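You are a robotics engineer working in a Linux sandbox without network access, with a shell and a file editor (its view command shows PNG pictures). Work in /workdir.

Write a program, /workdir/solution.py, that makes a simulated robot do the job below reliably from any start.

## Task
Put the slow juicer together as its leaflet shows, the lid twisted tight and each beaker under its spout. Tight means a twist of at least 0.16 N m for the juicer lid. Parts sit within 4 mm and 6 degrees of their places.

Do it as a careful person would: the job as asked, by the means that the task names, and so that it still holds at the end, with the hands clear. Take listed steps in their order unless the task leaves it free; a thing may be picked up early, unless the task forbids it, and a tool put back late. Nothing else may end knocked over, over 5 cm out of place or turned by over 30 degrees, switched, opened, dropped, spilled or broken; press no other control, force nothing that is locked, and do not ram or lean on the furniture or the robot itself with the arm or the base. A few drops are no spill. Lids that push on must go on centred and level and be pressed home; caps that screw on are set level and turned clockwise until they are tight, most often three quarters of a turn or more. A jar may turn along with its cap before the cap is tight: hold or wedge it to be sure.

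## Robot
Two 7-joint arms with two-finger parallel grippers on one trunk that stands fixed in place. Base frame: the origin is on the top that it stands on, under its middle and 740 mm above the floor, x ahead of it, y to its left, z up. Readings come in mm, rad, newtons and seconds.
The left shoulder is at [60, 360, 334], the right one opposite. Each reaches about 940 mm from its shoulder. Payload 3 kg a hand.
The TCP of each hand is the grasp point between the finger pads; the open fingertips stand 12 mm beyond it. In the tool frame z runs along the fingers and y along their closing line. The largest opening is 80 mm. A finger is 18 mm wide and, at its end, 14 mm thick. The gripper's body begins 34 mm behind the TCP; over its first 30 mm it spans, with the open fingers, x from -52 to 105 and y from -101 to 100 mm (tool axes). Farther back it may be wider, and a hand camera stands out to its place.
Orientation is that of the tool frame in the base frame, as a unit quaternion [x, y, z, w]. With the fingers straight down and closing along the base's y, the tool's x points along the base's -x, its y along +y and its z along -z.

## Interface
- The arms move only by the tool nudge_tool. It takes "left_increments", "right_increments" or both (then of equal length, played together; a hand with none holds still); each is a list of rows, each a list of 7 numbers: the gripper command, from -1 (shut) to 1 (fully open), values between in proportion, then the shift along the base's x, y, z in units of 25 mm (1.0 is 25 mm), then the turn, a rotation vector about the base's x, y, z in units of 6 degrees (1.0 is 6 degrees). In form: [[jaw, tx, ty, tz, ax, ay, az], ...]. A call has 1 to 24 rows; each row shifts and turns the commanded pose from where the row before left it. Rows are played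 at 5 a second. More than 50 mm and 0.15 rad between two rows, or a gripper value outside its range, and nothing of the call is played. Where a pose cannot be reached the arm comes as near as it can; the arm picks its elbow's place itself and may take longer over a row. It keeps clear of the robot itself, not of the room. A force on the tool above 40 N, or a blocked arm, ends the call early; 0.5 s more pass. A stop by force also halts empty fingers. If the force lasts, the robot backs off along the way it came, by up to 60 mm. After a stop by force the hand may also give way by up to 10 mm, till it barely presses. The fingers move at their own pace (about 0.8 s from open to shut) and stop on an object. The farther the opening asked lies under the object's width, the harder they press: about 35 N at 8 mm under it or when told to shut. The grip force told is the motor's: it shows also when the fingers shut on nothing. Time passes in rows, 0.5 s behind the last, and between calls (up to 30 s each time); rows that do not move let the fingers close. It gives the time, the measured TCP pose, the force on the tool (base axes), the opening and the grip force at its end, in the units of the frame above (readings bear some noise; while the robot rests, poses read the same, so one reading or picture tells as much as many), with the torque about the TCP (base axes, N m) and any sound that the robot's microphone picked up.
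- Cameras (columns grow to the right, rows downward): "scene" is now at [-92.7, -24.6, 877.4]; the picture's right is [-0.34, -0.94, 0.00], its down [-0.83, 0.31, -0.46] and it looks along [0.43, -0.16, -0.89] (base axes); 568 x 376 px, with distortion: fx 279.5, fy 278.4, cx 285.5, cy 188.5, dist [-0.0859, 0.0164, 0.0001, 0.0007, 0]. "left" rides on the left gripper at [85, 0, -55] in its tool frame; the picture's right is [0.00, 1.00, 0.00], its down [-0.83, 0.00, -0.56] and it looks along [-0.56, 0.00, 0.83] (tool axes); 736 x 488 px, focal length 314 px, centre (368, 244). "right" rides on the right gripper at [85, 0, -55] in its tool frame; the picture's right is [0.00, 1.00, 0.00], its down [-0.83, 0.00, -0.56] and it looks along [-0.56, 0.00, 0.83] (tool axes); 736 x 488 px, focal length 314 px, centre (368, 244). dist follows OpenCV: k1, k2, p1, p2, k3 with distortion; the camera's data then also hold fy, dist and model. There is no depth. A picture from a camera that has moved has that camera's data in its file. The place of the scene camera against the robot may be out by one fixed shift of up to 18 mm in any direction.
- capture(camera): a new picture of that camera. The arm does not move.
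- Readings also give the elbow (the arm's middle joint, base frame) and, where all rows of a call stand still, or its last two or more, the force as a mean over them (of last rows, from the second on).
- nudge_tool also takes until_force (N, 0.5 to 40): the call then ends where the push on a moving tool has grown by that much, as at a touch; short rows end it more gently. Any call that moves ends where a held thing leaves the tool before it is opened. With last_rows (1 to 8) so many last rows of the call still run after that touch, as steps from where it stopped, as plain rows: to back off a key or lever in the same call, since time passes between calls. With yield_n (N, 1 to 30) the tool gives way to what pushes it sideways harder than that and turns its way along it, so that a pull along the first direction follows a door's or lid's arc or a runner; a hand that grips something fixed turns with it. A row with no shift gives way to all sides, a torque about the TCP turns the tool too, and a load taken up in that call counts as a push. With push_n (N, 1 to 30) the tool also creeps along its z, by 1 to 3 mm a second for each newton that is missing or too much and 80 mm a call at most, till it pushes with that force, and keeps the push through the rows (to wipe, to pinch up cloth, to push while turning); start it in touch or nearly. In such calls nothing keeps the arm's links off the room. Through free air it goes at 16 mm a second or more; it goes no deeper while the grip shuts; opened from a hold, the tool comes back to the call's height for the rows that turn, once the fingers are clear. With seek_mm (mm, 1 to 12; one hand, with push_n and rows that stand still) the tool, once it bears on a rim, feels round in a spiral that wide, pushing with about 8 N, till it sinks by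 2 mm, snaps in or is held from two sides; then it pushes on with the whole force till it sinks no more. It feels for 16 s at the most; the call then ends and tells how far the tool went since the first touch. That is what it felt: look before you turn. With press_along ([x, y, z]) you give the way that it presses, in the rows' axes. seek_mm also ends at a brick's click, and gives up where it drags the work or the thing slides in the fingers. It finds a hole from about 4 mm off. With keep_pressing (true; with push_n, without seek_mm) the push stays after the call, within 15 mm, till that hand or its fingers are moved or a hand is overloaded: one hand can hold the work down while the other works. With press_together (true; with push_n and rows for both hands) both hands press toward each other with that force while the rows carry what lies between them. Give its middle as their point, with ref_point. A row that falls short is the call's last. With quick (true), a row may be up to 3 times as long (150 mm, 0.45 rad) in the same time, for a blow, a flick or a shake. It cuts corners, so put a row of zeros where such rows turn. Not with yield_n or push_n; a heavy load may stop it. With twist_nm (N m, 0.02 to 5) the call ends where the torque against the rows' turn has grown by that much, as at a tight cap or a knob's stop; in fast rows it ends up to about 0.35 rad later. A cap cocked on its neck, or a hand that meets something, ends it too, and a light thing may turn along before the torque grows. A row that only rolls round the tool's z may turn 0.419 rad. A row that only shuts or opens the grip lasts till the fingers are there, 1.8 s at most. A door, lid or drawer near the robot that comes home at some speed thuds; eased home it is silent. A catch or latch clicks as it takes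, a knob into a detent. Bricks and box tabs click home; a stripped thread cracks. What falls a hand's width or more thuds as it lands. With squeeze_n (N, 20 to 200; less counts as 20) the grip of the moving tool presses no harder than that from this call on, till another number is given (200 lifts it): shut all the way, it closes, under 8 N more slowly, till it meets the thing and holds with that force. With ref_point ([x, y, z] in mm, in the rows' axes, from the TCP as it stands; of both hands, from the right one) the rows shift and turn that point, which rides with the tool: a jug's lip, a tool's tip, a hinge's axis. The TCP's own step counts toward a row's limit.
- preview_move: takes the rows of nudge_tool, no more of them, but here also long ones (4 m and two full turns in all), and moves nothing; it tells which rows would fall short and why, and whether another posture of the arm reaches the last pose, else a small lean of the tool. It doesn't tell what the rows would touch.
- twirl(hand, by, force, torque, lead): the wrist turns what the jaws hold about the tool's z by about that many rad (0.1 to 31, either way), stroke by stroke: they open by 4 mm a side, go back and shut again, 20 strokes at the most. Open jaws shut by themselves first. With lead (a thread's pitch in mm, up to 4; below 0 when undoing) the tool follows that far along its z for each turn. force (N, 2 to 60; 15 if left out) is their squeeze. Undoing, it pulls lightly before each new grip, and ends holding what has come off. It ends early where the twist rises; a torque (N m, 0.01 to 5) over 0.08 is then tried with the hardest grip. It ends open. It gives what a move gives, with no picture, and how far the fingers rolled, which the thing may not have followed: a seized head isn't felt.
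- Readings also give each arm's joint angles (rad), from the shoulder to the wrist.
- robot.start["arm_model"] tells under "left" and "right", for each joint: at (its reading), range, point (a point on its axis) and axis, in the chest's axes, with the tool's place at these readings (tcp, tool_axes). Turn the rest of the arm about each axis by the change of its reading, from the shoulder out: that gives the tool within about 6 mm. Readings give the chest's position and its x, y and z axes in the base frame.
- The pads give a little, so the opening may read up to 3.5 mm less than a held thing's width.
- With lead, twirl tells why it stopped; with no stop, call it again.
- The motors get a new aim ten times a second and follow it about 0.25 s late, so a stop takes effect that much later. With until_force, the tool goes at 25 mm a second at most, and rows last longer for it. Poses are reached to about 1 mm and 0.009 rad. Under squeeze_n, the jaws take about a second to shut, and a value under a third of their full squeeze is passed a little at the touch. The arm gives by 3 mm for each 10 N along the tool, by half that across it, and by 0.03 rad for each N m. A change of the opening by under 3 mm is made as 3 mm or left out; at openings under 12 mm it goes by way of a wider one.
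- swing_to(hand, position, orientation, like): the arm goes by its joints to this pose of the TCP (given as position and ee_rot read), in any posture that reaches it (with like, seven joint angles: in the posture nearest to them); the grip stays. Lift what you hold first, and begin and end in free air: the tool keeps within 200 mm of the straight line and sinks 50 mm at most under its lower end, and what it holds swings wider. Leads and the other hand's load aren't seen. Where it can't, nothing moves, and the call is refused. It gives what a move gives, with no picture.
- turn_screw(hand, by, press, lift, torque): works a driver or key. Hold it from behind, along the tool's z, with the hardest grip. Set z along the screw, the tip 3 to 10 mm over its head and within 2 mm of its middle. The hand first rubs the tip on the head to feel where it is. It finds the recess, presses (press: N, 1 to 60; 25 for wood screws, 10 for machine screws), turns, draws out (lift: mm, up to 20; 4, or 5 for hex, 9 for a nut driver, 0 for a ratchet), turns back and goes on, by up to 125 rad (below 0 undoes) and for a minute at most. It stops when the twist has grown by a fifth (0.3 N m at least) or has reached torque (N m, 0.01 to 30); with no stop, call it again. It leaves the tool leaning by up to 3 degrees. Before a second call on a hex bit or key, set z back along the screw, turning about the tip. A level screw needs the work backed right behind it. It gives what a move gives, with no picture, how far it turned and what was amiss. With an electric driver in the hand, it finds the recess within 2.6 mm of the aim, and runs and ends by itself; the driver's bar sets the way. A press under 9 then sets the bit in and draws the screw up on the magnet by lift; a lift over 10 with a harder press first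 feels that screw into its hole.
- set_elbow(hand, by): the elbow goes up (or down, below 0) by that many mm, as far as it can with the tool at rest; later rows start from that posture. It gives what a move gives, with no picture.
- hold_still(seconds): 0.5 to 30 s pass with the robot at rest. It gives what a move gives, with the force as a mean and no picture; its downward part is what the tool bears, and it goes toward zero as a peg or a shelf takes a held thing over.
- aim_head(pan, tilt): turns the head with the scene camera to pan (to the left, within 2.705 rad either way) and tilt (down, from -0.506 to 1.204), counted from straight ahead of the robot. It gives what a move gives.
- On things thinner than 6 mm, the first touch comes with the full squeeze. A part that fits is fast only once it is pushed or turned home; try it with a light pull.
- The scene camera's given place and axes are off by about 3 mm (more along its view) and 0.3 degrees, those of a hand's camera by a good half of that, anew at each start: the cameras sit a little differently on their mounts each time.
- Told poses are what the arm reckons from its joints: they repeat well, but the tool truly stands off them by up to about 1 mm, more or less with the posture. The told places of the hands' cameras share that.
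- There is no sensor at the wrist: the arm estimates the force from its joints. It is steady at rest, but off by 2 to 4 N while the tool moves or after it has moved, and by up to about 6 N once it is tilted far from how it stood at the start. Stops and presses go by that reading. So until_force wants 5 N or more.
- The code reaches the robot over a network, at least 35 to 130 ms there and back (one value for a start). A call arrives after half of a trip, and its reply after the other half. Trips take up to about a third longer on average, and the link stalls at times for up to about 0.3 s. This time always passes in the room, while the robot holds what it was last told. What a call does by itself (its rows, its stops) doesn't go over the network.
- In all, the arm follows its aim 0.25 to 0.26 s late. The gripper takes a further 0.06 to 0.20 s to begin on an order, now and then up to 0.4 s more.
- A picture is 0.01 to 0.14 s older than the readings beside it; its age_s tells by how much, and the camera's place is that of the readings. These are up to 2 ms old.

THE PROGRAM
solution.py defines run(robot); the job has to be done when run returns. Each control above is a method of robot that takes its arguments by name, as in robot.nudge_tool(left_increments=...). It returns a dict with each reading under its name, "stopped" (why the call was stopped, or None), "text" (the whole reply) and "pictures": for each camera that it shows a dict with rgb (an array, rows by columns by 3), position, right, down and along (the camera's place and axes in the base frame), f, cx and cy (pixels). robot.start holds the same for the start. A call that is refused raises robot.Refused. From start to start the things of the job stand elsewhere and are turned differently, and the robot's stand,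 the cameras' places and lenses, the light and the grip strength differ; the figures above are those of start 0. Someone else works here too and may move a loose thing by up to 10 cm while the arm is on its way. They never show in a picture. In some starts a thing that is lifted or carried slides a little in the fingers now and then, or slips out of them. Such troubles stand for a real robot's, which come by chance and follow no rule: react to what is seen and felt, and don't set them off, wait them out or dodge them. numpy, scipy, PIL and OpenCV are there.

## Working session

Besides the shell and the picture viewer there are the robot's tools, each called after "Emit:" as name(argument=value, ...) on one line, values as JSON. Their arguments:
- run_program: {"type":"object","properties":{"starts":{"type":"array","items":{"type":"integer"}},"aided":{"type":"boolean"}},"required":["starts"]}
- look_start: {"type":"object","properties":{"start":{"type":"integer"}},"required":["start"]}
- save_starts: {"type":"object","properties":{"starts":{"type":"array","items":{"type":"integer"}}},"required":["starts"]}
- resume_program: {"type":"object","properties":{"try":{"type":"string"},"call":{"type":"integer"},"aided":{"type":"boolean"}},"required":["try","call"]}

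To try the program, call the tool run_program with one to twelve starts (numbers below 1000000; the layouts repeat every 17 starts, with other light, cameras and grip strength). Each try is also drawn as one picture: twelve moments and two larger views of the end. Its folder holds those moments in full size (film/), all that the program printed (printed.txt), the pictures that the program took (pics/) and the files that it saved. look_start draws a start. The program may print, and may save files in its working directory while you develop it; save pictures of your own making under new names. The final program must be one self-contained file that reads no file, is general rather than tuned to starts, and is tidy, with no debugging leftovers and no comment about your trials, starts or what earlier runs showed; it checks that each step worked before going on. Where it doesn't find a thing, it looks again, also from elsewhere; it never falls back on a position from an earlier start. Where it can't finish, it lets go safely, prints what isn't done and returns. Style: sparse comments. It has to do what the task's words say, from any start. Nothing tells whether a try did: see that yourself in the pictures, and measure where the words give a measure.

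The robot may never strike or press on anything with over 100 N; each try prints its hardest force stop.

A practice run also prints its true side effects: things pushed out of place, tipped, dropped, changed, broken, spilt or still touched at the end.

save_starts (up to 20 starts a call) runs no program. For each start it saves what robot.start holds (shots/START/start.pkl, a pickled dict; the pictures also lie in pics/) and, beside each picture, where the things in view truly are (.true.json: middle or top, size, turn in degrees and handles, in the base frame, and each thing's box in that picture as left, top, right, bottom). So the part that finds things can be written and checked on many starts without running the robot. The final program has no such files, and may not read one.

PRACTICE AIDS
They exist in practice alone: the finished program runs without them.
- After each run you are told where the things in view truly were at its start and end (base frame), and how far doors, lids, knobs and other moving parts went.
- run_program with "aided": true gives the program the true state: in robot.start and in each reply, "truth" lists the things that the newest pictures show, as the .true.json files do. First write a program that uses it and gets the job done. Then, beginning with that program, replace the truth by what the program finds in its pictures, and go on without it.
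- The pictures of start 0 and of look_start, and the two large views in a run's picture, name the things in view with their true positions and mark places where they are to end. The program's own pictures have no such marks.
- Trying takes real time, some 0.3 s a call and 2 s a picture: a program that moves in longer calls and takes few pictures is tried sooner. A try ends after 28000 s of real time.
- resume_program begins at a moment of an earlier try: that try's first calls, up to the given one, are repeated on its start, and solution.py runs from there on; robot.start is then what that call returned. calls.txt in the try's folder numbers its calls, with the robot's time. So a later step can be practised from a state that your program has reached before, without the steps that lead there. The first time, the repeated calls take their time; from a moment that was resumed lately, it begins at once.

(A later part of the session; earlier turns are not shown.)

```bash
cd /workdir && wc -l src/*.py && cat runs/025_start9/debug.txt | tail -80
```

```text
   97 src/a_head.py
  146 src/b_parts.py
  200 src/c_kin.py
  147 src/d_rig.py
   37 src/dbg.py
  177 src/e_plan.py
  308 src/f_see.py
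   63 src/g_find.py
  191 src/h_scene.py
  297 src/i_job.py
   93 src/x_lib.py
   98 src/x_mech.py
   23 src/x_survey.py
   19 src/x_t.py
 1896 total
  45 hold bowl err [-1.  -0.3 -0.5] yaw -0.16 0.44 [ 0.3 -0.4  0.4]
  45 spot base err [-0.2 -0.1  0. ] yaw 0.26 0.48
lowered bowl [-0.1 -0.2 -0.2] [ 1.  -2.7  3.2] True
  46 spot base err [-0.3 -0.2  0. ] yaw 0.29 0.54
  46 seated bowl err [-0.6  0.2  0. ] yaw -0.5 0.56
PLACE bowl [-0.2 -1.  -0. ] 0.0 0.21 True ('truly', array([ 0.1, -0.7,  0. ]), 1.0)
PLAN seal right 0 0.0 1.05 [  0.   0. 140.] None 244.5
  47 spot seal err [ 0.  -0.  -0.5] 0.95
  48 spot seal err [ 0.4 -0.2 -0.5] 0.92
  49 spot seal err [ 0.4 -0.4 -0.5] 0.86
closed soft 46.3 46.3
  50 hold seal err [-3.7 -4.3 -4.1] lean 2.37 0.65 [-3.6 -3.9 -4.4]
  51 hold seal err [ 3.9 -0.7 -4.3] tilt 2 0.68 [0.  0.5 0.4]
  51 spot base err [0.1 0.1 0. ] yaw 0.29 0.6
  52 hold seal err [ 4.3 -0.4 -4.6] tilt 2 0.68 [-0.3 -0.1 -0.1]
  52 spot base err [-0.1  0.2  0. ] yaw 0.31 0.54
lowered seal [0.8 0.2 1.5] [3.7 2.  1.3] True
  53 spot base err [-0.1 -0.2  0. ] yaw 0.32 0.54
  53 seated seal err [-0.1  0.2 -0.5] 0.82
PLACE seal [-0.4 -0.  -0. ] 0.0 0.0 True ('truly', array([0. , 0. , 0.5]), -20.0)
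PLAN cage right 0 0.0 1.27 [  0.   0. 140.] None 288.6
  54 spot cage err [ 0.3 -0.3  0. ] yaw -0.32 0.73
  55 spot cage err [ 0.1 -0.2 -0. ] yaw -0.39 0.78
  56 spot cage err [ 0.2 -0.5 -0. ] yaw -0.53 0.73
closed inside 70.5 69.9
  57 hold cage err [-0.1  0.1 -0.7] yaw -0.56 0.7 [-0.5  0.1 -0.7]
  58 hold cage err [ 0.7  0.2 -0.5] yaw 0.22 0.62 [0.8 0.6 0.5]
  58 spot base err [ 0.2 -0.5  0. ] yaw 0.28 0.6
  59 hold cage err [ 0.7  0.5 -0.1] yaw 0.27 0.63 [-0.6  0.3  0.2]
  59 spot base err [ 0.1 -0.3  0. ] yaw 0.3 0.59
lowered cage [0.4 0.4 0.1] [0.4 2.6 4. ] True
  60 spot base err [ 0.1 -0.3  0. ] yaw 0.29 0.64
  60 seated cage err [-0.4 -0.2  0. ] yaw 0.16 0.63
PLACE cage [-0.1 -0.5 -0. ] 0.0 -0.13 True ('truly', array([0., 0., 0.]), 180.0)
PLAN sieve left 0 0.0 0.83 [  0.   0. 140.] None 329.5
  61 spot sieve err [-0.1  0.3 -0. ] 0.75
  62 spot sieve err [ 0.4 -0.1 -0. ] 0.62
  63 spot sieve err [ 0.4 -0.2 -0. ] 0.64
closed inside 53.5 53.3
  64 hold sieve err [ 0.  -1.1 -0.4] tilt 1 0.56 [ 0.2 -0.7 -0.3]
  65 hold sieve err [ 0.5 -0.3 -0.2] tilt 1 0.52 [-0.3 -0.7  0.6]
  65 spot base err [-0.1 -1.   0. ] yaw 0.22 0.61
  66 hold sieve err [ 0.8 -0.3 -1. ] tilt 1 0.55 [ 0.   0.5 -0.5]
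  66 spot base err [-0.  -0.5  0. ] yaw 0.21 0.6
lowered sieve [ 0.3  0.4 -0.2] [-2.1 -0.9  3.1] True
  67 spot base err [-0.1 -0.8  0. ] yaw 0.19 0.56
  67 seated sieve err [0.2 0.  0. ] 0.52
PLACE sieve [-0.8 -0.7 -0. ] 0.0 0.0 True ('truly', array([ 0., -1.,  0.]), -16.0)
PLAN auger left 0 0.0 3.8 [  0.   0. 140.] None 371.7
  68 spot auger err [0.1 0.3 0. ] 0.54
  69 spot auger err [ 0.3 -0.3 -0. ] 0.54
TROUBLE auger the hand was stopped on its way down
PLAN auger left 0 0.0 3.82 [  0.   0. 140.] None 384.2
  70 spot auger err [ 0.3  0.  -0. ] 0.53
  71 spot auger err [ 0.5 -0.2 -0. ] 0.55
TROUBLE auger the hand was stopped on its way down
PLAN auger left 0 0.0 3.78 [  0.   0. 140.] None 395.0
  72 spot auger err [0.2 0.3 0. ] 0.56
  73 spot auger err [ 0.3 -0.1 -0. ] 0.54
TROUBLE auger the hand was stopped on its way down
PLAN auger left 0 0.0 3.82 [  0.   0. 140.] None 405.8
  74 spot auger err [0.1 0.2 0. ] 0.56
  75 spot auger err [ 0.4 -0.1 -0. ] 0.55
TROUBLE auger the hand was stopped on its way down
PLAN auger left 0 0.0 3.81 [  0.   0. 140.] None 416.6
  76 spot auger err [0.2 0.2 0. ] 0.56
  77 spot auger err [ 0.4  0.  -0. ] 0.5
TROUBLE auger the hand was stopped on its way down
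PLAN auger left 0 0.0 3.8 [  0.   0. 140.] None 427.5
  78 spot auger err [ 0.2  0.3 -0. ] 0.56
  79 spot auger err [ 0.1  0.1 -0. ] 0.52
TROUBLE auger the hand was stopped on its way down
PLAN auger left 0 0.0 3.86 [  0.   0. 140.] None 438.5
  80 spot auger err [ 0.4 -0.1 -0. ] 0.55
  81 spot auger err [ 0.2 -0.3 -0. ] 0.52
TROUBLE auger the hand was stopped on its way down
PLAN auger left 0 0.0 3.86 [  0.   0. 140.] None 449.6
  82 spot auger err [ 0.2  0.3 -0. ] 0.56
  83 spot auger err [ 0.1 -0.2 -0. ] 0.55
TROUBLE auger the hand was stopped on its way down
```

```bash
cd /workdir && cat src/a_head.py src/dbg.py src/b_parts.py src/c_kin.py
```

```text
"""Assembles the slow juicer in the order of its leaflet. Lengths are in mm, angles in rad."""
from dataclasses import dataclass, field, replace

import cv2
import numpy as np
from scipy import ndimage, optimize
from scipy.spatial.transform import Rotation

DEG = np.pi / 180
UP = np.array([0.0, 0.0, 1.0])
HANDS = ("left", "right")


class Trouble(Exception):
    """A step did not work out."""


class Lost(Trouble):
    """A part has to be looked for anew."""


class Failure(Exception):
    """The job cannot go on."""


def other_hand(hand):
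    return HANDS[1 - HANDS.index(hand)]


def rot(axis, angle):
    angle = np.asarray(angle, float)
    i, j = (axis + 1) % 3, (axis + 2) % 3
    m = np.zeros(angle.shape + (3, 3))
    m[..., axis, axis] = 1
    m[..., i, i] = m[..., j, j] = np.cos(angle)
    m[..., j, i] = np.sin(angle)
    m[..., i, j] = -np.sin(angle)
    return m


def turn_of(vector):
    return Rotation.from_rotvec(vector).as_matrix()


def vector_of(turn):
    return Rotation.from_matrix(turn).as_rotvec()


def wrap(angle, period=2 * np.pi):
    return (angle + period / 2) % period - period / 2


def norm(v):
    return np.linalg.norm(v, axis=-1)


def at_height(xy, z):
    return np.array([xy[0], xy[1], z], float)


def tool_frame(yaw, tilt=0.0):
    """Fingers down, the camera looking toward yaw; a positive tilt raises the camera."""
    return rot(2, yaw) @ np.diag([-1.0, 1.0, -1.0]) @ rot(1, tilt)


@dataclass
class Pose:
    position: np.ndarray
    axes: np.ndarray = field(default_factory=lambda: np.eye(3))

    @property
    def yaw(self):
        return np.arctan2(self.axes[1, 0] - self.axes[0, 1], self.axes[0, 0] + self.axes[1, 1])

    @property
    def lean(self):
        return np.arccos(min(self.axes[2, 2], 1.0))

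    @property
    def inverse(self):
        return Pose(-self.position @ self.axes, self.axes.T)

    def __matmul__(self, other):
        return Pose(self.point(other.position), self.axes @ other.axes)

    def point(self, local):
        return self.position + np.asarray(local, float) @ self.axes.T

    def local(self, point):
        return (point - self.position) @ self.axes

    def raised(self, by):
        return Pose(self.position + by * UP, self.axes)


def upright(position, yaw=0.0):
    return Pose(np.array(position, float), rot(2, yaw))


import pickle
np.set_printoptions(precision=1, suppress=True, linewidth=200)
NAMES={'juice beaker':'juice','pulp beaker':'pulp','foam strainer':'strainer','juicing bowl':'bowl','shaft seal':'seal','wiper cage':'cage','sieve cone':'sieve','auger':'auger','juicer lid':'lid','hopper':'hopper','pusher':'pusher','juicer base':'base','juicer leaflet':'leaflet'}
TRUE = {}
PICS = []


def debug(*a):
    with open("debug.txt", "a") as f:
        print(*[round(float(v), 2) if isinstance(v, float) else v for v in a], file=f)


def note_picture(reply, rig, hand):
    PICS.append(1)
    for t in reply.get('truth') or []:
        if t['name'] in NAMES:
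            P = upright([*t['centre'][:2], t['centre'][2] - t['size'][2] / 2], t['yaw'] * DEG); P.tilt = t['tilt']
            if 'bowl' in t['name']: P.position = P.point([0, -7.7, 0])
            TRUE[NAMES[t['name']]] = P
    with open('looks.pkl', 'ab') as f:
        pickle.dump({'hand': hand, 'state': {k: v for k, v in rig.state.items() if k.startswith(HANDS)}, 'time': rig.state['time']}, f)


def note(tag, part, pose, *more):
    T = TRUE.get(part.name); e = []
    if T and pose:
        e = ['err', pose.position - T.position] + (['yaw', wrap(pose.yaw - T.yaw, part.period) / DEG] if part.period else []) + (['tilt', T.tilt] if T.tilt else [])
    elif pose: e = [pose.position]
    debug(' ', len(PICS), tag, part.name, *e, *(['lean', pose.lean / DEG] if pose and pose.lean > .005 else []), *more)


def truly(part):
    if part.name in TRUE and 'base' in TRUE:
        P = TRUE['base'].inverse @ TRUE[part.name]
        return 'truly', P.position - part.seat, round(float(P.yaw / DEG), 1)


# ---------------------------------------------------------------- the parts
# A part's frame lies at its foot, on its axis. In the base's frame the juice beaker is at +x, the fork at +y.

@dataclass(eq=False)
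class Body:
    """A solid of revolution, given by the corners (radius, height) of its section."""
    section: tuple
    opaque: bool = True
    origin: tuple = (0, 0, 0)
    axes: np.ndarray = field(default_factory=lambda: np.eye(3))

    @property
    def centred(self):
        return norm(self.origin[:2]) < 5 and self.axes[2, 2] > 0.9


@dataclass
class Grip:
    kind: str                   # "across" the part or its wall, "inside" it, or "soft" across it
    height: float               # of the TCP
    width: float                # the opening that holds it
    spare: float                # change of the opening for going round it
    tilts: tuple = (0,)         # leans of the hand, in degrees
    radius: float = 0.0         # of the wall, for a grip on the wall

    def opening(self, spare=None):
        spare = self.spare if spare is None else min(spare, self.spare)
        return float(np.clip(self.width + (-spare if self.kind == "inside" else spare), 0, 80))


@dataclass(eq=False)
class Part:
    name: str
    bodies: tuple
    posts: tuple                # upright cylinders (x, y, radius, top) that cover it
    patch: tuple                # a ring (colour, radius, height) that shows from above
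    seat: tuple = (0, 0, 0)     # its place in the base's frame
    grips: tuple = ()           # the first is for seating it; the others only fetch it from a tight spot
    lines: tuple = ()           # straight edges
    host: str = "base"          # the part that centres it
    marks: tuple = ()           # (colour, point, point): strips that tell its turn
    period: float = 0.0         # turn after which it looks the same; 0 for a round part
    pose: Pose = None           # where it stands, if that is known

    @property
    def radius(self):
        return max(np.hypot(x, y) + r for x, y, r, _ in self.posts)

    @property
    def height(self):
        return max(top for *_, top in self.posts)

    def standing_posts(self):
        return [(*self.pose.point((x, y, 0))[:2], r, self.pose.position[2] + top) for x, y, r, top in self.posts]


def hoop(inner, outer, low, high):
    return Body(((inner, low), (outer, low), (outer, high), (inner, high), (inner, low)))


def mirrored(line):
    return tuple(np.array(line, float) * (x, y, 1) for x in (1, -1) for y in (1, -1))


def juicer_parts():
    """The base, then the parts in the order of the leaflet."""
    some, wide = (0, 15, -15), (0, 15, -15, 30, -30, 45)
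    return {part.name: part for part in (
        Part("base",
             (Body(((65.8, 7), (66, 69.5), (59.6, 99.8), (14.6, 99.5), (14.2, 114), (0, 114))),),
             ((0, 0, 67, 100), (0, 0, 16, 134), (0, 69, 13, 123), (95, 0, 52, 10), (-95, 0, 52, 10)),
             ("red", 40, 100),
             lines=mirrored(((25, 77.1, 7), (112, 56.6, 7))) + mirrored(((141.5, 0, 7), (141.5, 22, 7))),
             marks=tuple(("black", *line) for x in (1, -1)
                         for line in (((8 * x, 70, 104), (8 * x, 70, 119)), ((95 * x, 0, 7), (135 * x, 0, 7)))),
             period=2 * np.pi),
        Part("juice",
             (Body(((27.2, 1), (29.8, 76.3), (26.8, 76.3), (24.3, 4.4)), False),),
             ((0, 0, 30, 76),), ("glass", 14, 4), (102, 0, 7),
             (Grip("across", 62, 58.5, 21, wide), Grip("across", 72, 3, 20, wide, 28.2))),
        Part("pulp",
             (Body(((0, 1), (27.1, 1.5), (29.7, 80.3), (26.7, 80.3), (24.6, 4), (0, 4))),),
             ((0, 0, 30, 80),), ("black", 18, 80.3), (-102, 0, 7),
             (Grip("across", 66, 58.5, 21, wide), Grip("across", 76, 3, 20, wide, 28.2))),
        Part("strainer",
             (Body(((20, 1), (23, 16), (29.7, 16.6), (29.7, 24), (22.1, 24), (22.5, 16))),),
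             ((0, 0, 30, 24),), ("orange", 26, 24), (102, 0, 67),
             (Grip("across", 28, 58.8, 21, some), Grip("across", 26, 7.6, 14, wide, 26)), host="juice"),
        Part("bowl",
             (Body(((16.4, 1), (57.6, 0.6), (57.6, 50), (54.7, 50.2), (55, 4), (16.5, 4)), False),
              Body(((10, 58), (10, 96)), True, (0, 0, 13), rot(1, -np.pi / 2)),
              Body(((7, 58), (7, 96)), True, (0, 0, 13), rot(1, np.pi / 2))),
             ((0, 0, 59, 50), (0, 67, 9, 28), (81, 0, 20, 26), (-81, 0, 20, 26)),
             ("grey", 35, 4), (0, 0, 100), (Grip("across", 41, 3.2, 24, some, 56.2), Grip("across", 44, 3.2, 24, wide, 56.2)),
             marks=(("black", (-72, 0, 13), (-96, 0, 13)), ("orange", (0, 66, 13), (0, 73, 13))), period=2 * np.pi),
        Part("seal",
             (hoop(16.8, 24.7, 0.4, 9),),
             ((0, 0, 25, 9),), ("orange", 21, 9), (0, 0, 104),
             (Grip("soft", 14.5, 46.3, 22), Grip("across", 14, 7, 10, wide, 20.7))),
        Part("cage",
             (hoop(48.4, 52.1, 46.6, 58), hoop(48.6, 52, 0.2, 8)),
             ((0, 0, 53, 58),), ("grey", 50.2, 58), (0, 0, 104),
             (Grip("inside", 58, 70.5, 22, some), Grip("across", 58, 3.7, 22, wide, 50.2)),
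             lines=mirrored(((5, 50, 10), (5, 50, 45))) + mirrored(((50, 5, 10), (50, 5, 45))),
             marks=(("orange", (0, 50, 12), (0, 50, 42)), ("orange", (0, -50, 12), (0, -50, 42))), period=np.pi, host="bowl"),
        Part("sieve",
             (Body(((26.5, 0.5), (31.7, 0.5), (31.3, 10.5), (43, 60), (45.1, 60.5), (45.2, 69.8), (41, 70), (40.9, 60.2),
                    (27.5, 10.3), (26.5, 0.5))),),
             ((0, 0, 46, 70),), ("black", 43, 70), (0, 0, 104),
             (Grip("inside", 69, 53.5, 22, some), Grip("across", 71, 4.2, 22, wide, 43.1)), host="seal"),
        Part("auger",
             (Body(((0, 40), (20.9, 40), (20.9, 52.1), (11.8, 60.1), (11.9, 74.1), (0, 74))),),
             ((0, 0, 28, 60), (0, 0, 13, 74)), ("brown", 7, 74), (0, 0, 114),
             (Grip("across", 73, 23.4, 28), Grip("across", 73, 23.4, 28, wide))),
        Part("lid",
             (Body(((0, 0), (61.4, 0.5), (61.7, 13.9), (56, 14), (58.7, 52.4), (19, 52.4), (19, 50.7))),
              Body(((21.9, 53), (21.9, 91.7), (18.9, 92.2), (18.9, 53)), False)),
             ((0, 0, 62, 53), (0, 0, 22, 92)), ("grey", 42, 52.4), (0, 0, 140),
             (Grip("across", 77, 42.6, 28), Grip("across", 77, 42.6, 28, wide)), host="bowl"),
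        Part("hopper",
             (Body(((22.9, 0.4), (26, 0.4), (26, 16), (41.7, 36), (38.7, 36.4), (25.3, 19.1), (19, 18.5), (19.4, 16.5),
                    (22.9, 16), (22.9, 0.4))),),
             ((0, 0, 42, 36),), ("black", 39, 35), (0, 0, 216),
             (Grip("inside", 22, 8.8, 9, some), Grip("inside", 22, 8.8, 9, (30, -30))), host="lid"),
        Part("pusher",
             (Body(((0, 0), (17.1, 1.6), (17.2, 46), (22.9, 46.3), (22.9, 49.4), (11.7, 51.9), (11.7, 69), (15.6, 70),
                    (15.6, 80.9), (0, 82))),),
             ((0, 0, 23, 52), (0, 0, 16, 82)), ("red", 8, 82), (0, 0, 189), (Grip("across", 78, 29.2, 28, wide),), host="lid"))}


def joined(base, fitted):
    """The base and what is fitted to it (poses in its frame) as one part."""
    bodies, patch = [], base.patch
    for part, pose in fitted.items():
        for body in part.bodies:
            origin = pose.point(body.origin)
            if body.axes[2, 2] > 0.9:
                bodies.append(Body(tuple((r, h + origin[2]) for r, h in body.section), body.opaque, origin * (1, 1, 0)))
            else:
                bodies.append(Body(body.section, body.opaque, origin, pose.axes @ body.axes))
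        colour, radius, height = part.patch
        if not any(part.seat[:2]) and radius > 30:
            patch = colour, radius, height + part.seat[2]
    return replace(base, bodies=tuple(bodies), patch=patch, posts=base.posts + ((0, 0, 1, patch[2]),))


# ---------------------------------------------------------------- arm model
# The left arm is the mirror image of the right one.

MIRROR = {"left": np.array([1.0, -1.0, 1.0]), "right": np.ones(3)}
SHOULDER = np.array([60.0, -360.0, 334.0])
UPPER_ARM = np.array([82.5, 0.0, 316.0])
FOREARM = np.array([-82.5, 0.0, 384.0])
WRIST = np.array([-88.0, 0.0, 207.0])
JOINT_AXES = (2, 1, 2, 1, 2, 1, 2)
JOINT_LOW = np.array([-2.862, -1.727, -2.862, 0.105, -2.862, -0.575, -3.647])
JOINT_HIGH = np.array([2.862, 1.727, 2.862, 3.036, 2.862, 3.124, 2.076])
PARKED = np.array([0.0, -0.48, 0.0, 1.65, 0.0, 1.97, 0.0])

# Spheres (link, x, y, z, radius) round the links.
LINKS = np.array([
    (0, 0, 0, -290, 78), (0, -70, 0, -290, 85), (0, 0, 0, -225, 68), (0, 0, 0, -165, 62),
    (1, 0, -10, -110, 62), (1, 0, -50, -50, 58), (1, 0, -75, 0, 58), (1, 0, -25, 0, 58),
    (2, 0, 25, 0, 58), (2, 0, 75, 0, 58), (2, 0, 50, 55, 58), (2, 0, 10, 115, 60), (2, 0, 0, 170, 60),
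    (3, 0, 0, 220, 60), (3, 25, 25, 270, 56), (3, 82, 60, 316, 54), (3, 82, 20, 316, 54),
    (4, 0, -20, 0, 54), (4, 0, -60, 0, 54), (4, -55, -30, 50, 54), (4, -82, 0, 100, 58),
    (5, 0, 0, -225, 56), (5, 0, 45, -175, 44), (5, 0, 80, -125, 34), (5, 0, 88, -70, 38),
    (5, 0, 80, 0, 50), (5, 0, 30, 0, 50),
    (6, 0, 0, 0, 50), (6, -88, 0, -40, 47), (6, -88, 0, 10, 47),
    (7, 0, 0, -135, 47), (7, 0, 55, -125, 32), (7, 0, -55, -125, 32)], float)
PALM = np.array([(x, y, -51, 17) for x in (-11, 11) for y in np.linspace(-84, 84, 8)]
                + [(0, y, -80, 30) for y in np.linspace(-72, 72, 5)]
                + [(-38, 0, -62, 19), (90, 0, -62, 23), (55, 0, -88, 16)], float)
MAST = np.array([(0, 0, 50, 62), (10, 0, 120, 55)]
                + [(-20 - 100 * t, 0, 170 + 640 * t, 32) for t in np.linspace(0, 1, 14)]
                + [(-110, 0, 880, 90)], float)
CAMERA = Pose(np.array([85.0, 0.0, -55.0]), np.array([(0, 1, 0), (-0.829, 0, -0.559), (-0.559, 0, 0.829)]).T)
# Convex pieces of a finger, as corners (distance from its pad, tool z).
FINGER = (((-2, 14), (15, 14), (17, -6), (-2, -8)), ((2, -6), (17, -6), (29, -24), (28, -40), (12, -40), (12, -20)))


def frames(hand, q):
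    """Origins and axes of the eight link frames for postures q (n by 7); the last is the tool's."""
    axes, origin = np.tile(np.eye(3), (len(q), 1, 1)), np.tile(SHOULDER, (len(q), 1))
    all_axes, origins = [axes], [origin]
    for i, axis in enumerate(JOINT_AXES):
        if i in (3, 4, 6):
            origin = origin + axes @ {3: UPPER_ARM, 4: FOREARM, 6: WRIST}[i]
        axes = axes @ rot(axis, q[:, i])
        all_axes.append(axes)
        origins.append(origin)
    m = MIRROR[hand]
    return np.stack(origins, 1) * m, np.stack(all_axes, 1) * np.outer(m, m)


def tool_pose(hand, q):
    origins, axes = frames(hand, np.atleast_2d(q))
    return Pose(origins[0, 7], axes[0, 7])


def postures(hand, tool, samples=48):
    """Postures that reach a tool pose, sampled along the last joint."""
    m = MIRROR[hand]
    q7 = np.linspace(JOINT_LOW[6], JOINT_HIGH[6], samples)
    r6 = tool.axes * np.outer(m, m) @ rot(2, -q7)
    reach = tool.position * m - r6 @ WRIST - SHOULDER
    l1, l2 = norm(UPPER_ARM), norm(FOREARM)
    found = []
    with np.errstate(invalid="ignore"):
        q4 = (np.arccos((norm(reach) ** 2 - l1 ** 2 - l2 ** 2) / (2 * l1 * l2))
              + np.arcsin(UPPER_ARM[0] / l1) - np.arcsin(FOREARM[0] / l2))
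        v = rot(1, -q4) @ UPPER_ARM + FOREARM
        w = np.einsum("nij,ni->nj", r6, reach)
        for flip in (1, -1):
            q6 = flip * np.arccos(v[:, 2] / np.hypot(w[:, 0], w[:, 2])) - np.arctan2(w[:, 0], w[:, 2])
            q6 = wrap(q6 - 1.5) + 1.5
            u = np.einsum("nij,nj->ni", rot(1, q6), w)
            q5 = wrap(np.arctan2(v[:, 1], v[:, 0]) - np.arctan2(u[:, 1], u[:, 0]))
            r3 = r6 @ rot(1, -q6) @ rot(2, -q5) @ rot(1, -q4)
            for s in (1, -1):
                found.append(np.stack([np.arctan2(s * r3[:, 1, 2], s * r3[:, 0, 2]), s * np.arccos(r3[:, 2, 2]),
                                       np.arctan2(s * r3[:, 2, 1], -s * r3[:, 2, 0]), q4, q5, q6, q7], 1))
        q = np.vstack(found)
        return q[joint_room(q) > 0]


def joint_room(q):
    return np.minimum(q - JOINT_LOW, JOINT_HIGH - q).min(-1)


def follow(hand, q, shift, steps):
    """Postures (steps by n by 7) along a straight tool move made with the least joint motion."""
    start, aim_axes = (f[:, 7] for f in frames(hand, q))
    signs = np.where(np.array(JOINT_AXES) == 2, MIRROR[hand][1], 1.0)
    path = []
    for t in np.linspace(0, 1, steps + 1)[1:]:
        aim = start + t * shift
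        for _ in range(3):
            origins, axes = frames(hand, q)
            spin = np.stack([axes[:, i + 1, :, a] for i, a in enumerate(JOINT_AXES)], 1) * signs[:, None]
            jacobian = np.concatenate([np.cross(spin, origins[:, 7:] - origins[:, 1:]) / 1000, spin], 2)
            twist = np.cross(axes[:, 7], aim_axes, axis=1).sum(2) / 2
            error = np.concatenate([(aim - origins[:, 7]) / 1000, twist], 1)
            square = jacobian.transpose(0, 2, 1) @ jacobian + 1e-4 * np.eye(6)
            q = q + (jacobian @ np.linalg.solve(square, error[..., None]))[..., 0]
        lost = norm(frames(hand, q)[0][:, 7] - aim) > 2
        path.append(np.where(lost[:, None], JOINT_HIGH + 1, q))


def awkwardness(hand, q):
    """Low for an upright elbow and joints far from their ends."""
    elbow = frames(hand, q)[0][:, 4]
    stretch = np.clip(0.9 - q[:, 3], 0, None)
    ends = (0.03 / np.clip(np.minimum(q - JOINT_LOW, JOINT_HIGH - q), 0.03, None)).sum(1)
    highest = SHOULDER[2] + norm(UPPER_ARM) * np.cos(np.hypot(q[:, 1], 0.25))
    return (0.25 * np.abs(q[:, [0, 2, 4]]).sum(1) + 0.15 * np.abs(q[:, 0] - q[:, 2]) + ends + 4 * stretch
            + np.clip(highest - elbow[:, 2], 0, None) / 100)


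def link_spheres(hand, q):
    origins, axes = frames(hand, q)
    link = LINKS[:, 0].astype(int)
    return origins[:, link] + np.einsum("nkij,kj->nki", axes[:, link], LINKS[:, 1:4] * MIRROR[hand]), LINKS[:, 4]


def posture_gap(hand, a, b):
    """How far apart the arm stands in two postures, from the elbow on."""
    spheres = link_spheres(hand, np.array([a, b]))[0][:, LINKS[:, 0] >= 3]
    return norm(spheres[0] - spheres[1]).max()


def finger_spheres(opening):
    shape = [(-4, 7, 6, 6), (4, 7, 6, 6), (0, 7, -3, 9), (0, 17, -22, 11)]
    return np.array([(x, s * (opening / 2 + y), z, r) for x, y, z, r in shape for s in (1, -1)], float)


def sphere_gap(a, ra, b, rb):
    square = (a ** 2).sum(-1)[..., :, None] + (b ** 2).sum(-1)[..., None, :] - 2 * a @ np.swapaxes(b, -1, -2)
    return (np.sqrt(np.maximum(square, 0)) - ra[:, None] - rb).min((-1, -2))


def placed_spheres(pose, spheres):
    return np.column_stack([pose.point(spheres[:, :3]), spheres[:, 3]])


def arm_spheres(hand, q):
    hand_spheres = placed_spheres(tool_pose(hand, q), np.vstack([PALM, finger_spheres(80)]))
    centres, radii = link_spheres(hand, q[None])
    return np.vstack([np.column_stack([centres[0], radii]), hand_spheres])


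@dataclass
class Room:
    """The walls, the table's left edge and the leaflets (right end, left end, foot)."""
    front: float = 735.0
    side: float = -535.0
    edge: float = 685.0
    leaflets: tuple = ((-2000.0, 2000.0, 515.0),)

    def gap(self, centres, radii):
        x, y, z = np.moveaxis(centres, -1, 0)
        gap = np.minimum(self.front - x, y - self.side) - 6
        for right, left, foot in self.leaflets:
            face = 0.81 * (foot - x) + 0.586 * z
            gap = np.minimum(gap, np.maximum.reduce([face, right - y, y - left, z - 268]) - 4)
        return (gap - radii).min(-1)


def post_gap(centres, radii, posts):
    """Free distance of spheres from upright cylinders (x, y, radius, top)."""
    gap = np.full(centres.shape[:-1], 1000.0)
    for x, y, radius, top in posts:
        out, over = np.hypot(centres[..., 0] - x, centres[..., 1] - y) - radius, centres[..., 2] - top
        gap = np.minimum(gap, np.hypot(out.clip(0), over.clip(0)) + np.maximum(out, over).clip(None, 0))
    return (gap - radii).min(-1)


def clearance(room, hand, q, other_q, tips, posts, touched=()):
    """Free distance of each posture from the room, the posts and the robot.

    tips: spheres in the tool frame round the fingers and their load; only they may come near the touched posts.
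    """
    links, link_radii = link_spheres(hand, q)
    origins, axes = frames(hand, q)
    tool = np.vstack([PALM, tips])
    centres = np.concatenate([links, origins[:, 7:] + tool[:, :3] @ axes[:, 7].transpose(0, 2, 1)], 1)
    link = np.concatenate([LINKS[:, 0], np.full(len(PALM), 8), np.full(len(tips), 9)])
    radii = np.concatenate([link_radii, tool[:, 3]])
    wider = radii + 8 * (link < 8)
    fixed = np.vstack([arm_spheres(other_hand(hand), other_q), MAST])

    def between(a, b):
        return sphere_gap(centres[:, a], radii[a], centres[:, b], radii[b]) - 4

    moving = link >= 2
    body = moving & (link < 9)
    return np.minimum.reduce([
        room.gap(centres[:, moving], wider[moving]),
        post_gap(centres[:, moving], wider[moving], posts),
        post_gap(centres[:, body], wider[body], touched) + 2,
        (centres[:, body, 2] - wider[body]).min(1),
        sphere_gap(centres[:, moving], radii[moving], fixed[:, :3], fixed[:, 3]) - 10,
        between(link >= 5, link <= 2), between(link >= 8, link == 3)])
```

```bash
cd /workdir && cat src/d_rig.py src/e_plan.py
```

```text
# ---------------------------------------------------------------- moving

NOTHING = np.zeros((0, 4))
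# Swings stay above every loose part, wherever it may have been moved to.
BLANKET = (300.0, 0.0, 3000.0, 100.0)


class Rig:
    """The robot's controls, with planning round what is known of the room."""

    def __init__(self, robot, parts):
        self.robot, self.parts = robot, parts
        self.state = robot.start
        self.room = Room()
        self.jaw = {hand: 80.0 for hand in HANDS}
        self.load = {hand: NOTHING for hand in HANDS}
        self.aim = {hand: self.pose(hand) for hand in HANDS}
        self.random = np.random.default_rng(0)

    def read(self, hand, name):
        return np.array(self.state[f"{hand}_{name}"], float)

    def pose(self, hand):
        return Pose(self.read(hand, "position"), Rotation.from_quat(self.read(hand, "ee_rot")).as_matrix())

    def joints(self, hand):
        return self.read(hand, "joint angles")

    def call(self, control, **arguments):
        reply = getattr(self.robot, control)(**arguments)
        if "left_position" in reply:
            self.state = reply
        return reply

    def glide(self, hand, goal, step=40.0, turn_step=0.14, **options):
        """Moves the tool in a straight line. Returns why it stopped early, or None."""
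        shift, turn = goal.position - self.aim[hand].position, vector_of(goal.axes @ self.aim[hand].axes.T)
        count = int(max(1, np.ceil(norm(shift) / step), np.ceil(norm(turn) / turn_step)))
        row = [float(v) for v in (self.jaw[hand] / 40 - 1, *(shift / count / 25), *(turn / count / (6 * DEG)))]
        for done in range(0, count, 24):
            stopped = self.call("nudge_tool", **{f"{hand}_increments": [row] * min(24, count - done)}, **options)["stopped"]
            if stopped:
                break
        now = self.pose(hand)
        astray = norm(now.position - goal.position) > 6 or norm(vector_of(now.axes @ goal.axes.T)) > 0.05
        self.aim[hand] = now if stopped or astray or "push_n" in options else goal
        return stopped

    def lift(self, hand, by, **options):
        return self.glide(hand, self.aim[hand].raised(by), **options)

    def set_jaws(self, hand, opening, squeeze=200):
        self.jaw[hand] = float(np.clip(opening, 0, 80))
        self.glide(hand, self.aim[hand], squeeze_n=squeeze)
        return float(self.read(hand, "opening"))

    def posts(self, parts):
        return [post for part in parts if part.pose for post in part.standing_posts()]

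    def free(self, hand, q):
        """Free distance of postures on a swing."""
        tips = np.vstack([finger_spheres(self.read(hand, "opening")), self.load[hand]])
        posts = [BLANKET] + [post for post in self.posts(self.parts) if post[3] > BLANKET[3]]
        gap = clearance(self.room, hand, q, self.joints(other_hand(hand)), tips, posts)
        return np.where(joint_room(q) > 0.015, gap, -100.0)

    def passable(self, hand, a, b):
        """Whether a plain swing of the joints from a to b is clear and stays near the straight line."""
        t = np.linspace(0, 1, int(np.abs(b - a).max() / 0.05) + 3)[:, None]
        q = a + t * (b - a)
        origins, axes = frames(hand, q)
        tcp = origins[:, 7]
        if norm(tcp - tcp[0] - t * (tcp[-1] - tcp[0])).max() > 170 or tcp[:, 2].min() < min(tcp[[0, -1], 2]) - 35:
            return False
        if axes[:, 7, 2, 2].max() > -0.4:
            return False
        gap = self.free(hand, q)
        ramp = 30 * np.abs(b - a).max()
        needed = np.minimum(20, np.minimum(gap[0] - 2 + ramp * t[:, 0], gap[-1] - 2 + ramp * (1 - t[:, 0])))
        return bool((gap >= needed).all())

    def route(self, hand, start, goal):
        """Postures to swing through, found with two growing trees."""
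        if self.passable(hand, start, goal):
            return [goal]
        trees = [[[start]], [[goal]]]
        for attempt in range(900):
            start_or_goal = (start, goal)[attempt % 2]
            between = start + self.random.random() * (goal - start) if attempt % 3 else start_or_goal
            q = between + self.random.random() * 0.7 * (PARKED - between) + self.random.normal(0, 0.1 + attempt / 800, 7)
            if self.free(hand, q[None])[0] < 21:
                continue
            joined = []
            for tree in trees:
                near = sorted(tree, key=lambda path: norm(path[-1] - q) + 0.5 * len(path))[:3]
                path = next((path for path in near if self.passable(hand, path[-1], q)), None)
                if path:
                    tree.append(path + [q])
                    joined.append(path)
            if len(joined) == 2:
                return joined[0][1:] + [q] + joined[1][::-1]
        return None

    def swing(self, hand, start, goal):
        """Swings along one leg of a route, in halves where the whole is refused."""
        tool = tool_pose(hand, goal)
        try:
            reply = self.call("swing_to", hand=hand, position=tool.position.tolist(), like=goal.tolist(),
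                              orientation=Rotation.from_matrix(tool.axes).as_quat().tolist())
        except self.robot.Refused:
            debug("refused", hand, start, goal, tool.position)
            middle = (start + goal) / 2
            return norm(goal - start) > 0.3 and self.swing(hand, start, middle) and self.swing(hand, middle, goal)
        self.aim[hand] = self.pose(hand) if reply["stopped"] else tool
        if reply["stopped"]:
            raise Trouble(f"a swing of the {hand} arm {reply['stopped']}")
        if posture_gap(hand, self.joints(hand), goal) > 25:
            debug("posture differs", hand, goal, self.joints(hand))
        return posture_gap(hand, self.joints(hand), goal) < 50

    def travel(self, hand, goal):
        """Goes to a posture. Returns whether the arm got there."""
        for _ in range(3):
            route = self.route(hand, self.joints(hand), goal)
            if route is None:
                debug("no route", hand, self.joints(hand), goal)
                return False
            if all(self.swing(hand, self.joints(hand), q) for q in route):
                return True
        return False

    def comfortable(self, hand, tool):
        """The free postures for a tool pose, the most comfortable first."""
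        q = postures(hand, tool)
        q = q[joint_room(q) > 0.05]
        if len(q):
            q = q[self.free(hand, q) > 15]
        return q[np.argsort(awkwardness(hand, q) + 0.1 * norm(q - self.joints(hand)))] if len(q) else q

    def reach(self, hand, tool):
        return any(self.travel(hand, q) for q in self.comfortable(hand, tool)[:2])

    def park(self, hand):
        if posture_gap(hand, self.joints(hand), PARKED) > 50 and not self.travel(hand, PARKED):
            raise Trouble(f"the {hand} arm found no way to its rest")


# ---------------------------------------------------------------- choosing how to take and set down a part

CARRY_HEIGHT = 140.0
UPRIGHT_STRETCH = 45.0
YAWS = np.arange(24) * 15 * DEG
# How far the hand must be able to roll clockwise over the seat, and how far it had better.
ROLLS = {"auger": (80 * DEG, 80 * DEG), "lid": (70 * DEG, 230 * DEG)}


@dataclass
class Way:
    """A way down to a tool pose from a posture at its top, which lies at offset from it; the last stretch is upright."""
    hand: str
    tool: Pose
    offset: np.ndarray
    top: np.ndarray
    cost: float


@dataclass
class Grasp:
    grip: Grip
    tool: Pose                  # in the part's frame


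@dataclass
class Plan:
    """How to take a part, and where on the table to put it if not in its seat."""
    grasp: Grasp
    take: Way
    spot: Pose = None


def grasps(grip, tilt):
    """A leaning hand keeps its lower fingertip corner as high as an upright one has its tips, and near the middle."""
    for yaw in YAWS:
        axes = tool_frame(yaw, tilt)
        corner = axes @ (-9 * np.sign(tilt), 0, 12)
        middle = axes @ (-3 * np.sign(tilt), 0, 7)
        for side in (1, -1) if grip.radius else (0,):
            position = at_height(side * grip.radius * axes[:, 1] - middle, grip.height - 12 - corner[2])
            yield Grasp(grip, Pose(position, axes))


def part_spheres(part):
    """Spheres round a part, in its frame."""
    radius = min(part.radius, 22.0)
    angles = np.arange(12) * np.pi / 6
    heights = np.linspace(radius * 0.7, max(part.height - radius * 0.7, radius * 0.7), 2)
    ring = part.radius - radius
    return np.array([(ring * np.cos(a), ring * np.sin(a), z, radius + 2) for a in angles for z in heights])


def roll_room(rig, hand, q, posts):
    """How far the last joint can roll the tool clockwise from each posture."""
    angles = np.arange(0, 250, 20) * DEG
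    rolled = (q[:, None] + angles[:, None] * np.eye(7)[6] * MIRROR[hand][1]).reshape(-1, 7)
    clear = (joint_room(rolled) > 0.08) & (clearance(rig.room, hand, rolled, PARKED, NOTHING, posts) > 5)
    return angles[np.cumprod(clear.reshape(len(q), -1), 1).sum(1).clip(1) - 1]


def way_down(rig, hand, tool, rise, tips, touched, roll=None, slanted=False):
    """The best way down to a tool pose, or None. The tips may come near the touched parts."""
    q = postures(hand, tool, 40)
    q = q[joint_room(q) > 0.06]
    if not len(q):
        return None
    near = [part for part in rig.parts if part.pose and norm((part.pose.position - tool.position)[:2]) < 450]
    posts = rig.posts(part for part in near if part not in touched), rig.posts(touched)
    cost = awkwardness(hand, q)
    best = np.argsort(cost)[:40]
    gap = clearance(rig.room, hand, q[best], PARKED, tips[0], *posts)
    q, cost = q[best][gap > 2], (cost[best] + np.clip(20 - gap, 0, None) / 10)[gap > 2]
    if roll and len(q):
        room = roll_room(rig, hand, q, posts[0])
        q, cost = q[room >= roll[0]], (cost + np.clip(roll[1] - room, 0, None))[room >= roll[0]]
    if not len(q):
        return None
    best = np.argsort(cost)[:12]
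    lower = follow(hand, q[best], UPRIGHT_STRETCH * UP, 2)
    # Close to a shoulder there may be no way straight up.
    outward = min(((tool.position - SHOULDER * m) * (1, 1, 0) for m in MIRROR.values()), key=norm)
    slants = [(0, 0)] + ([(100, 0), (130, 0.9), (130, -0.9)] if slanted and norm(outward) < 340 else [])
    for length, turn in slants:
        offset = rise * UP + length * rot(2, turn) @ outward / norm(outward)
        path = np.concatenate([lower, follow(hand, lower[-1], offset - UPRIGHT_STRETCH * UP, 4)])
        gaps = clearance(rig.room, hand, path.reshape(-1, 7), PARKED, tips[int(length > 0)], *posts).reshape(6, -1)
        slack, jump = joint_room(path).min(0), np.abs(np.diff(path, axis=0)).max((0, 2))
        total = (cost[best] + np.clip(25 - gaps.min(0), 0, None) / 10 + np.clip(0.2 - slack, 0, None) * 10
                 + np.clip(jump - 0.15, 0, None) * 6 + length / 200)
        total[(gaps.min(0) < 2) | (gaps[-1] < 6) | (slack < 0.04) | (jump > 0.5)] = np.inf
        if np.isfinite(total.min()):
            return Way(hand, tool, offset, path[-1, total.argmin()], total.min())
    return None


def best_first(pairs):
    return sorted((pair for pair in pairs if pair[1]), key=lambda pair: pair[1].cost)


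def ways_to_take(rig, part, pose, hand, grip, tilt):
    """(grasp, way) for each clear way to take a part that stands at the pose."""
    rise, fingers, ways = max(CARRY_HEIGHT - pose.position[2], 70), finger_spheres(grip.opening()), []
    for grasp in grasps(grip, tilt):
        loaded = np.vstack([fingers, placed_spheres(grasp.tool.inverse, part_spheres(part))])
        ways.append((grasp, way_down(rig, hand, pose @ grasp.tool, rise, (fingers, loaded), [part], slanted=True)))
    return best_first(ways)


def ways_to_seat(rig, part, hand, grasp, seat, stack):
    """(part's pose, way) for each clear way to bring a held part to its seat."""
    touched = [other for other in stack if not any(part.seat[:2]) or other.seat[:2] == part.seat[:2]]
    rise = max(other.pose.position[2] + other.height for other in stack) + 35 - seat.position[2]
    poses = [seat @ upright((0, 0, 0), yaw) for yaw in (np.arange(0, 6.2, part.period) if part.period else YAWS)]
    tips = [finger_spheres(grasp.grip.opening(10))]
    return best_first((pose, way_down(rig, hand, pose @ grasp.tool, rise, tips, touched, ROLLS.get(part.name)))
                      for pose in poses)


def ways_to_table(rig, part, hand, grasp, spot):
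    poses = [spot @ upright((0, 0, 0), yaw) for yaw in YAWS]
    tips = [finger_spheres(grasp.grip.opening(10))]
    return best_first((pose, way_down(rig, hand, pose @ grasp.tool, CARRY_HEIGHT, tips, [])) for pose in poses)


def direct_plan(rig, part, pose, seat, stack):
    """The best plan that brings a part from a pose to its seat in one grip, and its cost."""
    best, least = None, np.inf
    for tilt in np.array(part.grips[0].tilts) * DEG:
        for hand in HANDS:
            if least < 2.5 + 5 * abs(tilt):
                continue
            for grasp, take in ways_to_take(rig, part, pose, hand, part.grips[0], tilt)[:20 if part.period else 1]:
                for _, put in ways_to_seat(rig, part, hand, grasp, seat, stack)[:1]:
                    cost = take.cost + put.cost + 5 * abs(tilt)
                    if cost < least:
                        best, least = Plan(grasp, take), cost
    return best, least


def open_spots(rig, part, around):
    """Free places on the table, the roomy ones near a point first."""
    spots = flat_grid((180, rig.room.side + 120), (rig.room.front - 120, rig.room.edge - 80), 30, 10).reshape(-1, 1, 3)
    radius = np.array([part.radius])
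    posts = rig.posts(other for other in rig.parts if other is not part)
    room = np.minimum(post_gap(spots, radius, posts), rig.room.gap(spots, radius))
    spots, worth = spots[:, 0] * (1, 1, 0), np.minimum(room, 70) - norm(spots[:, 0, :2] - around[:2]) / 8
    chosen = []
    for i in np.argsort(-worth):
        if room[i] > 22 and all(norm(spots[i] - other) > 90 for other in chosen):
            chosen.append(spots[i])
    return chosen


def plan_move(rig, part, seat, stack):
    """A plan that seats the part, or else one that brings it to a better spot on the table."""
    best, least = direct_plan(rig, part, part.pose, seat, stack)
    if least < 8:
        return best
    takes = [(way.cost + 4 * abs(tilt) + 0.5 * i, grasp, way) for hand in HANDS for i, grip in enumerate(part.grips)
             for tilt in np.array(grip.tilts) * DEG
             for grasp, way in ways_to_take(rig, part, part.pose, hand, grip, tilt)[:1]]
    pose, part.pose = part.pose, None
    try:
        for spot in open_spots(rig, part, np.array([380.0, 0.0]))[:6] if takes else ():
            for cost, grasp, take in sorted(takes, key=lambda entry: entry[0])[:3]:
                for there, put in ways_to_table(rig, part, take.hand, grasp, Pose(spot))[:1]:
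                    if cost + put.cost + 1 < least:
                        total = cost + put.cost + direct_plan(rig, part, there, seat, stack)[1]
                        best, least = min((best, least), (Plan(grasp, take, there), total), key=lambda pair: pair[1])
            if best and best.spot:
                break
    finally:
        part.pose = pose
    return best
```

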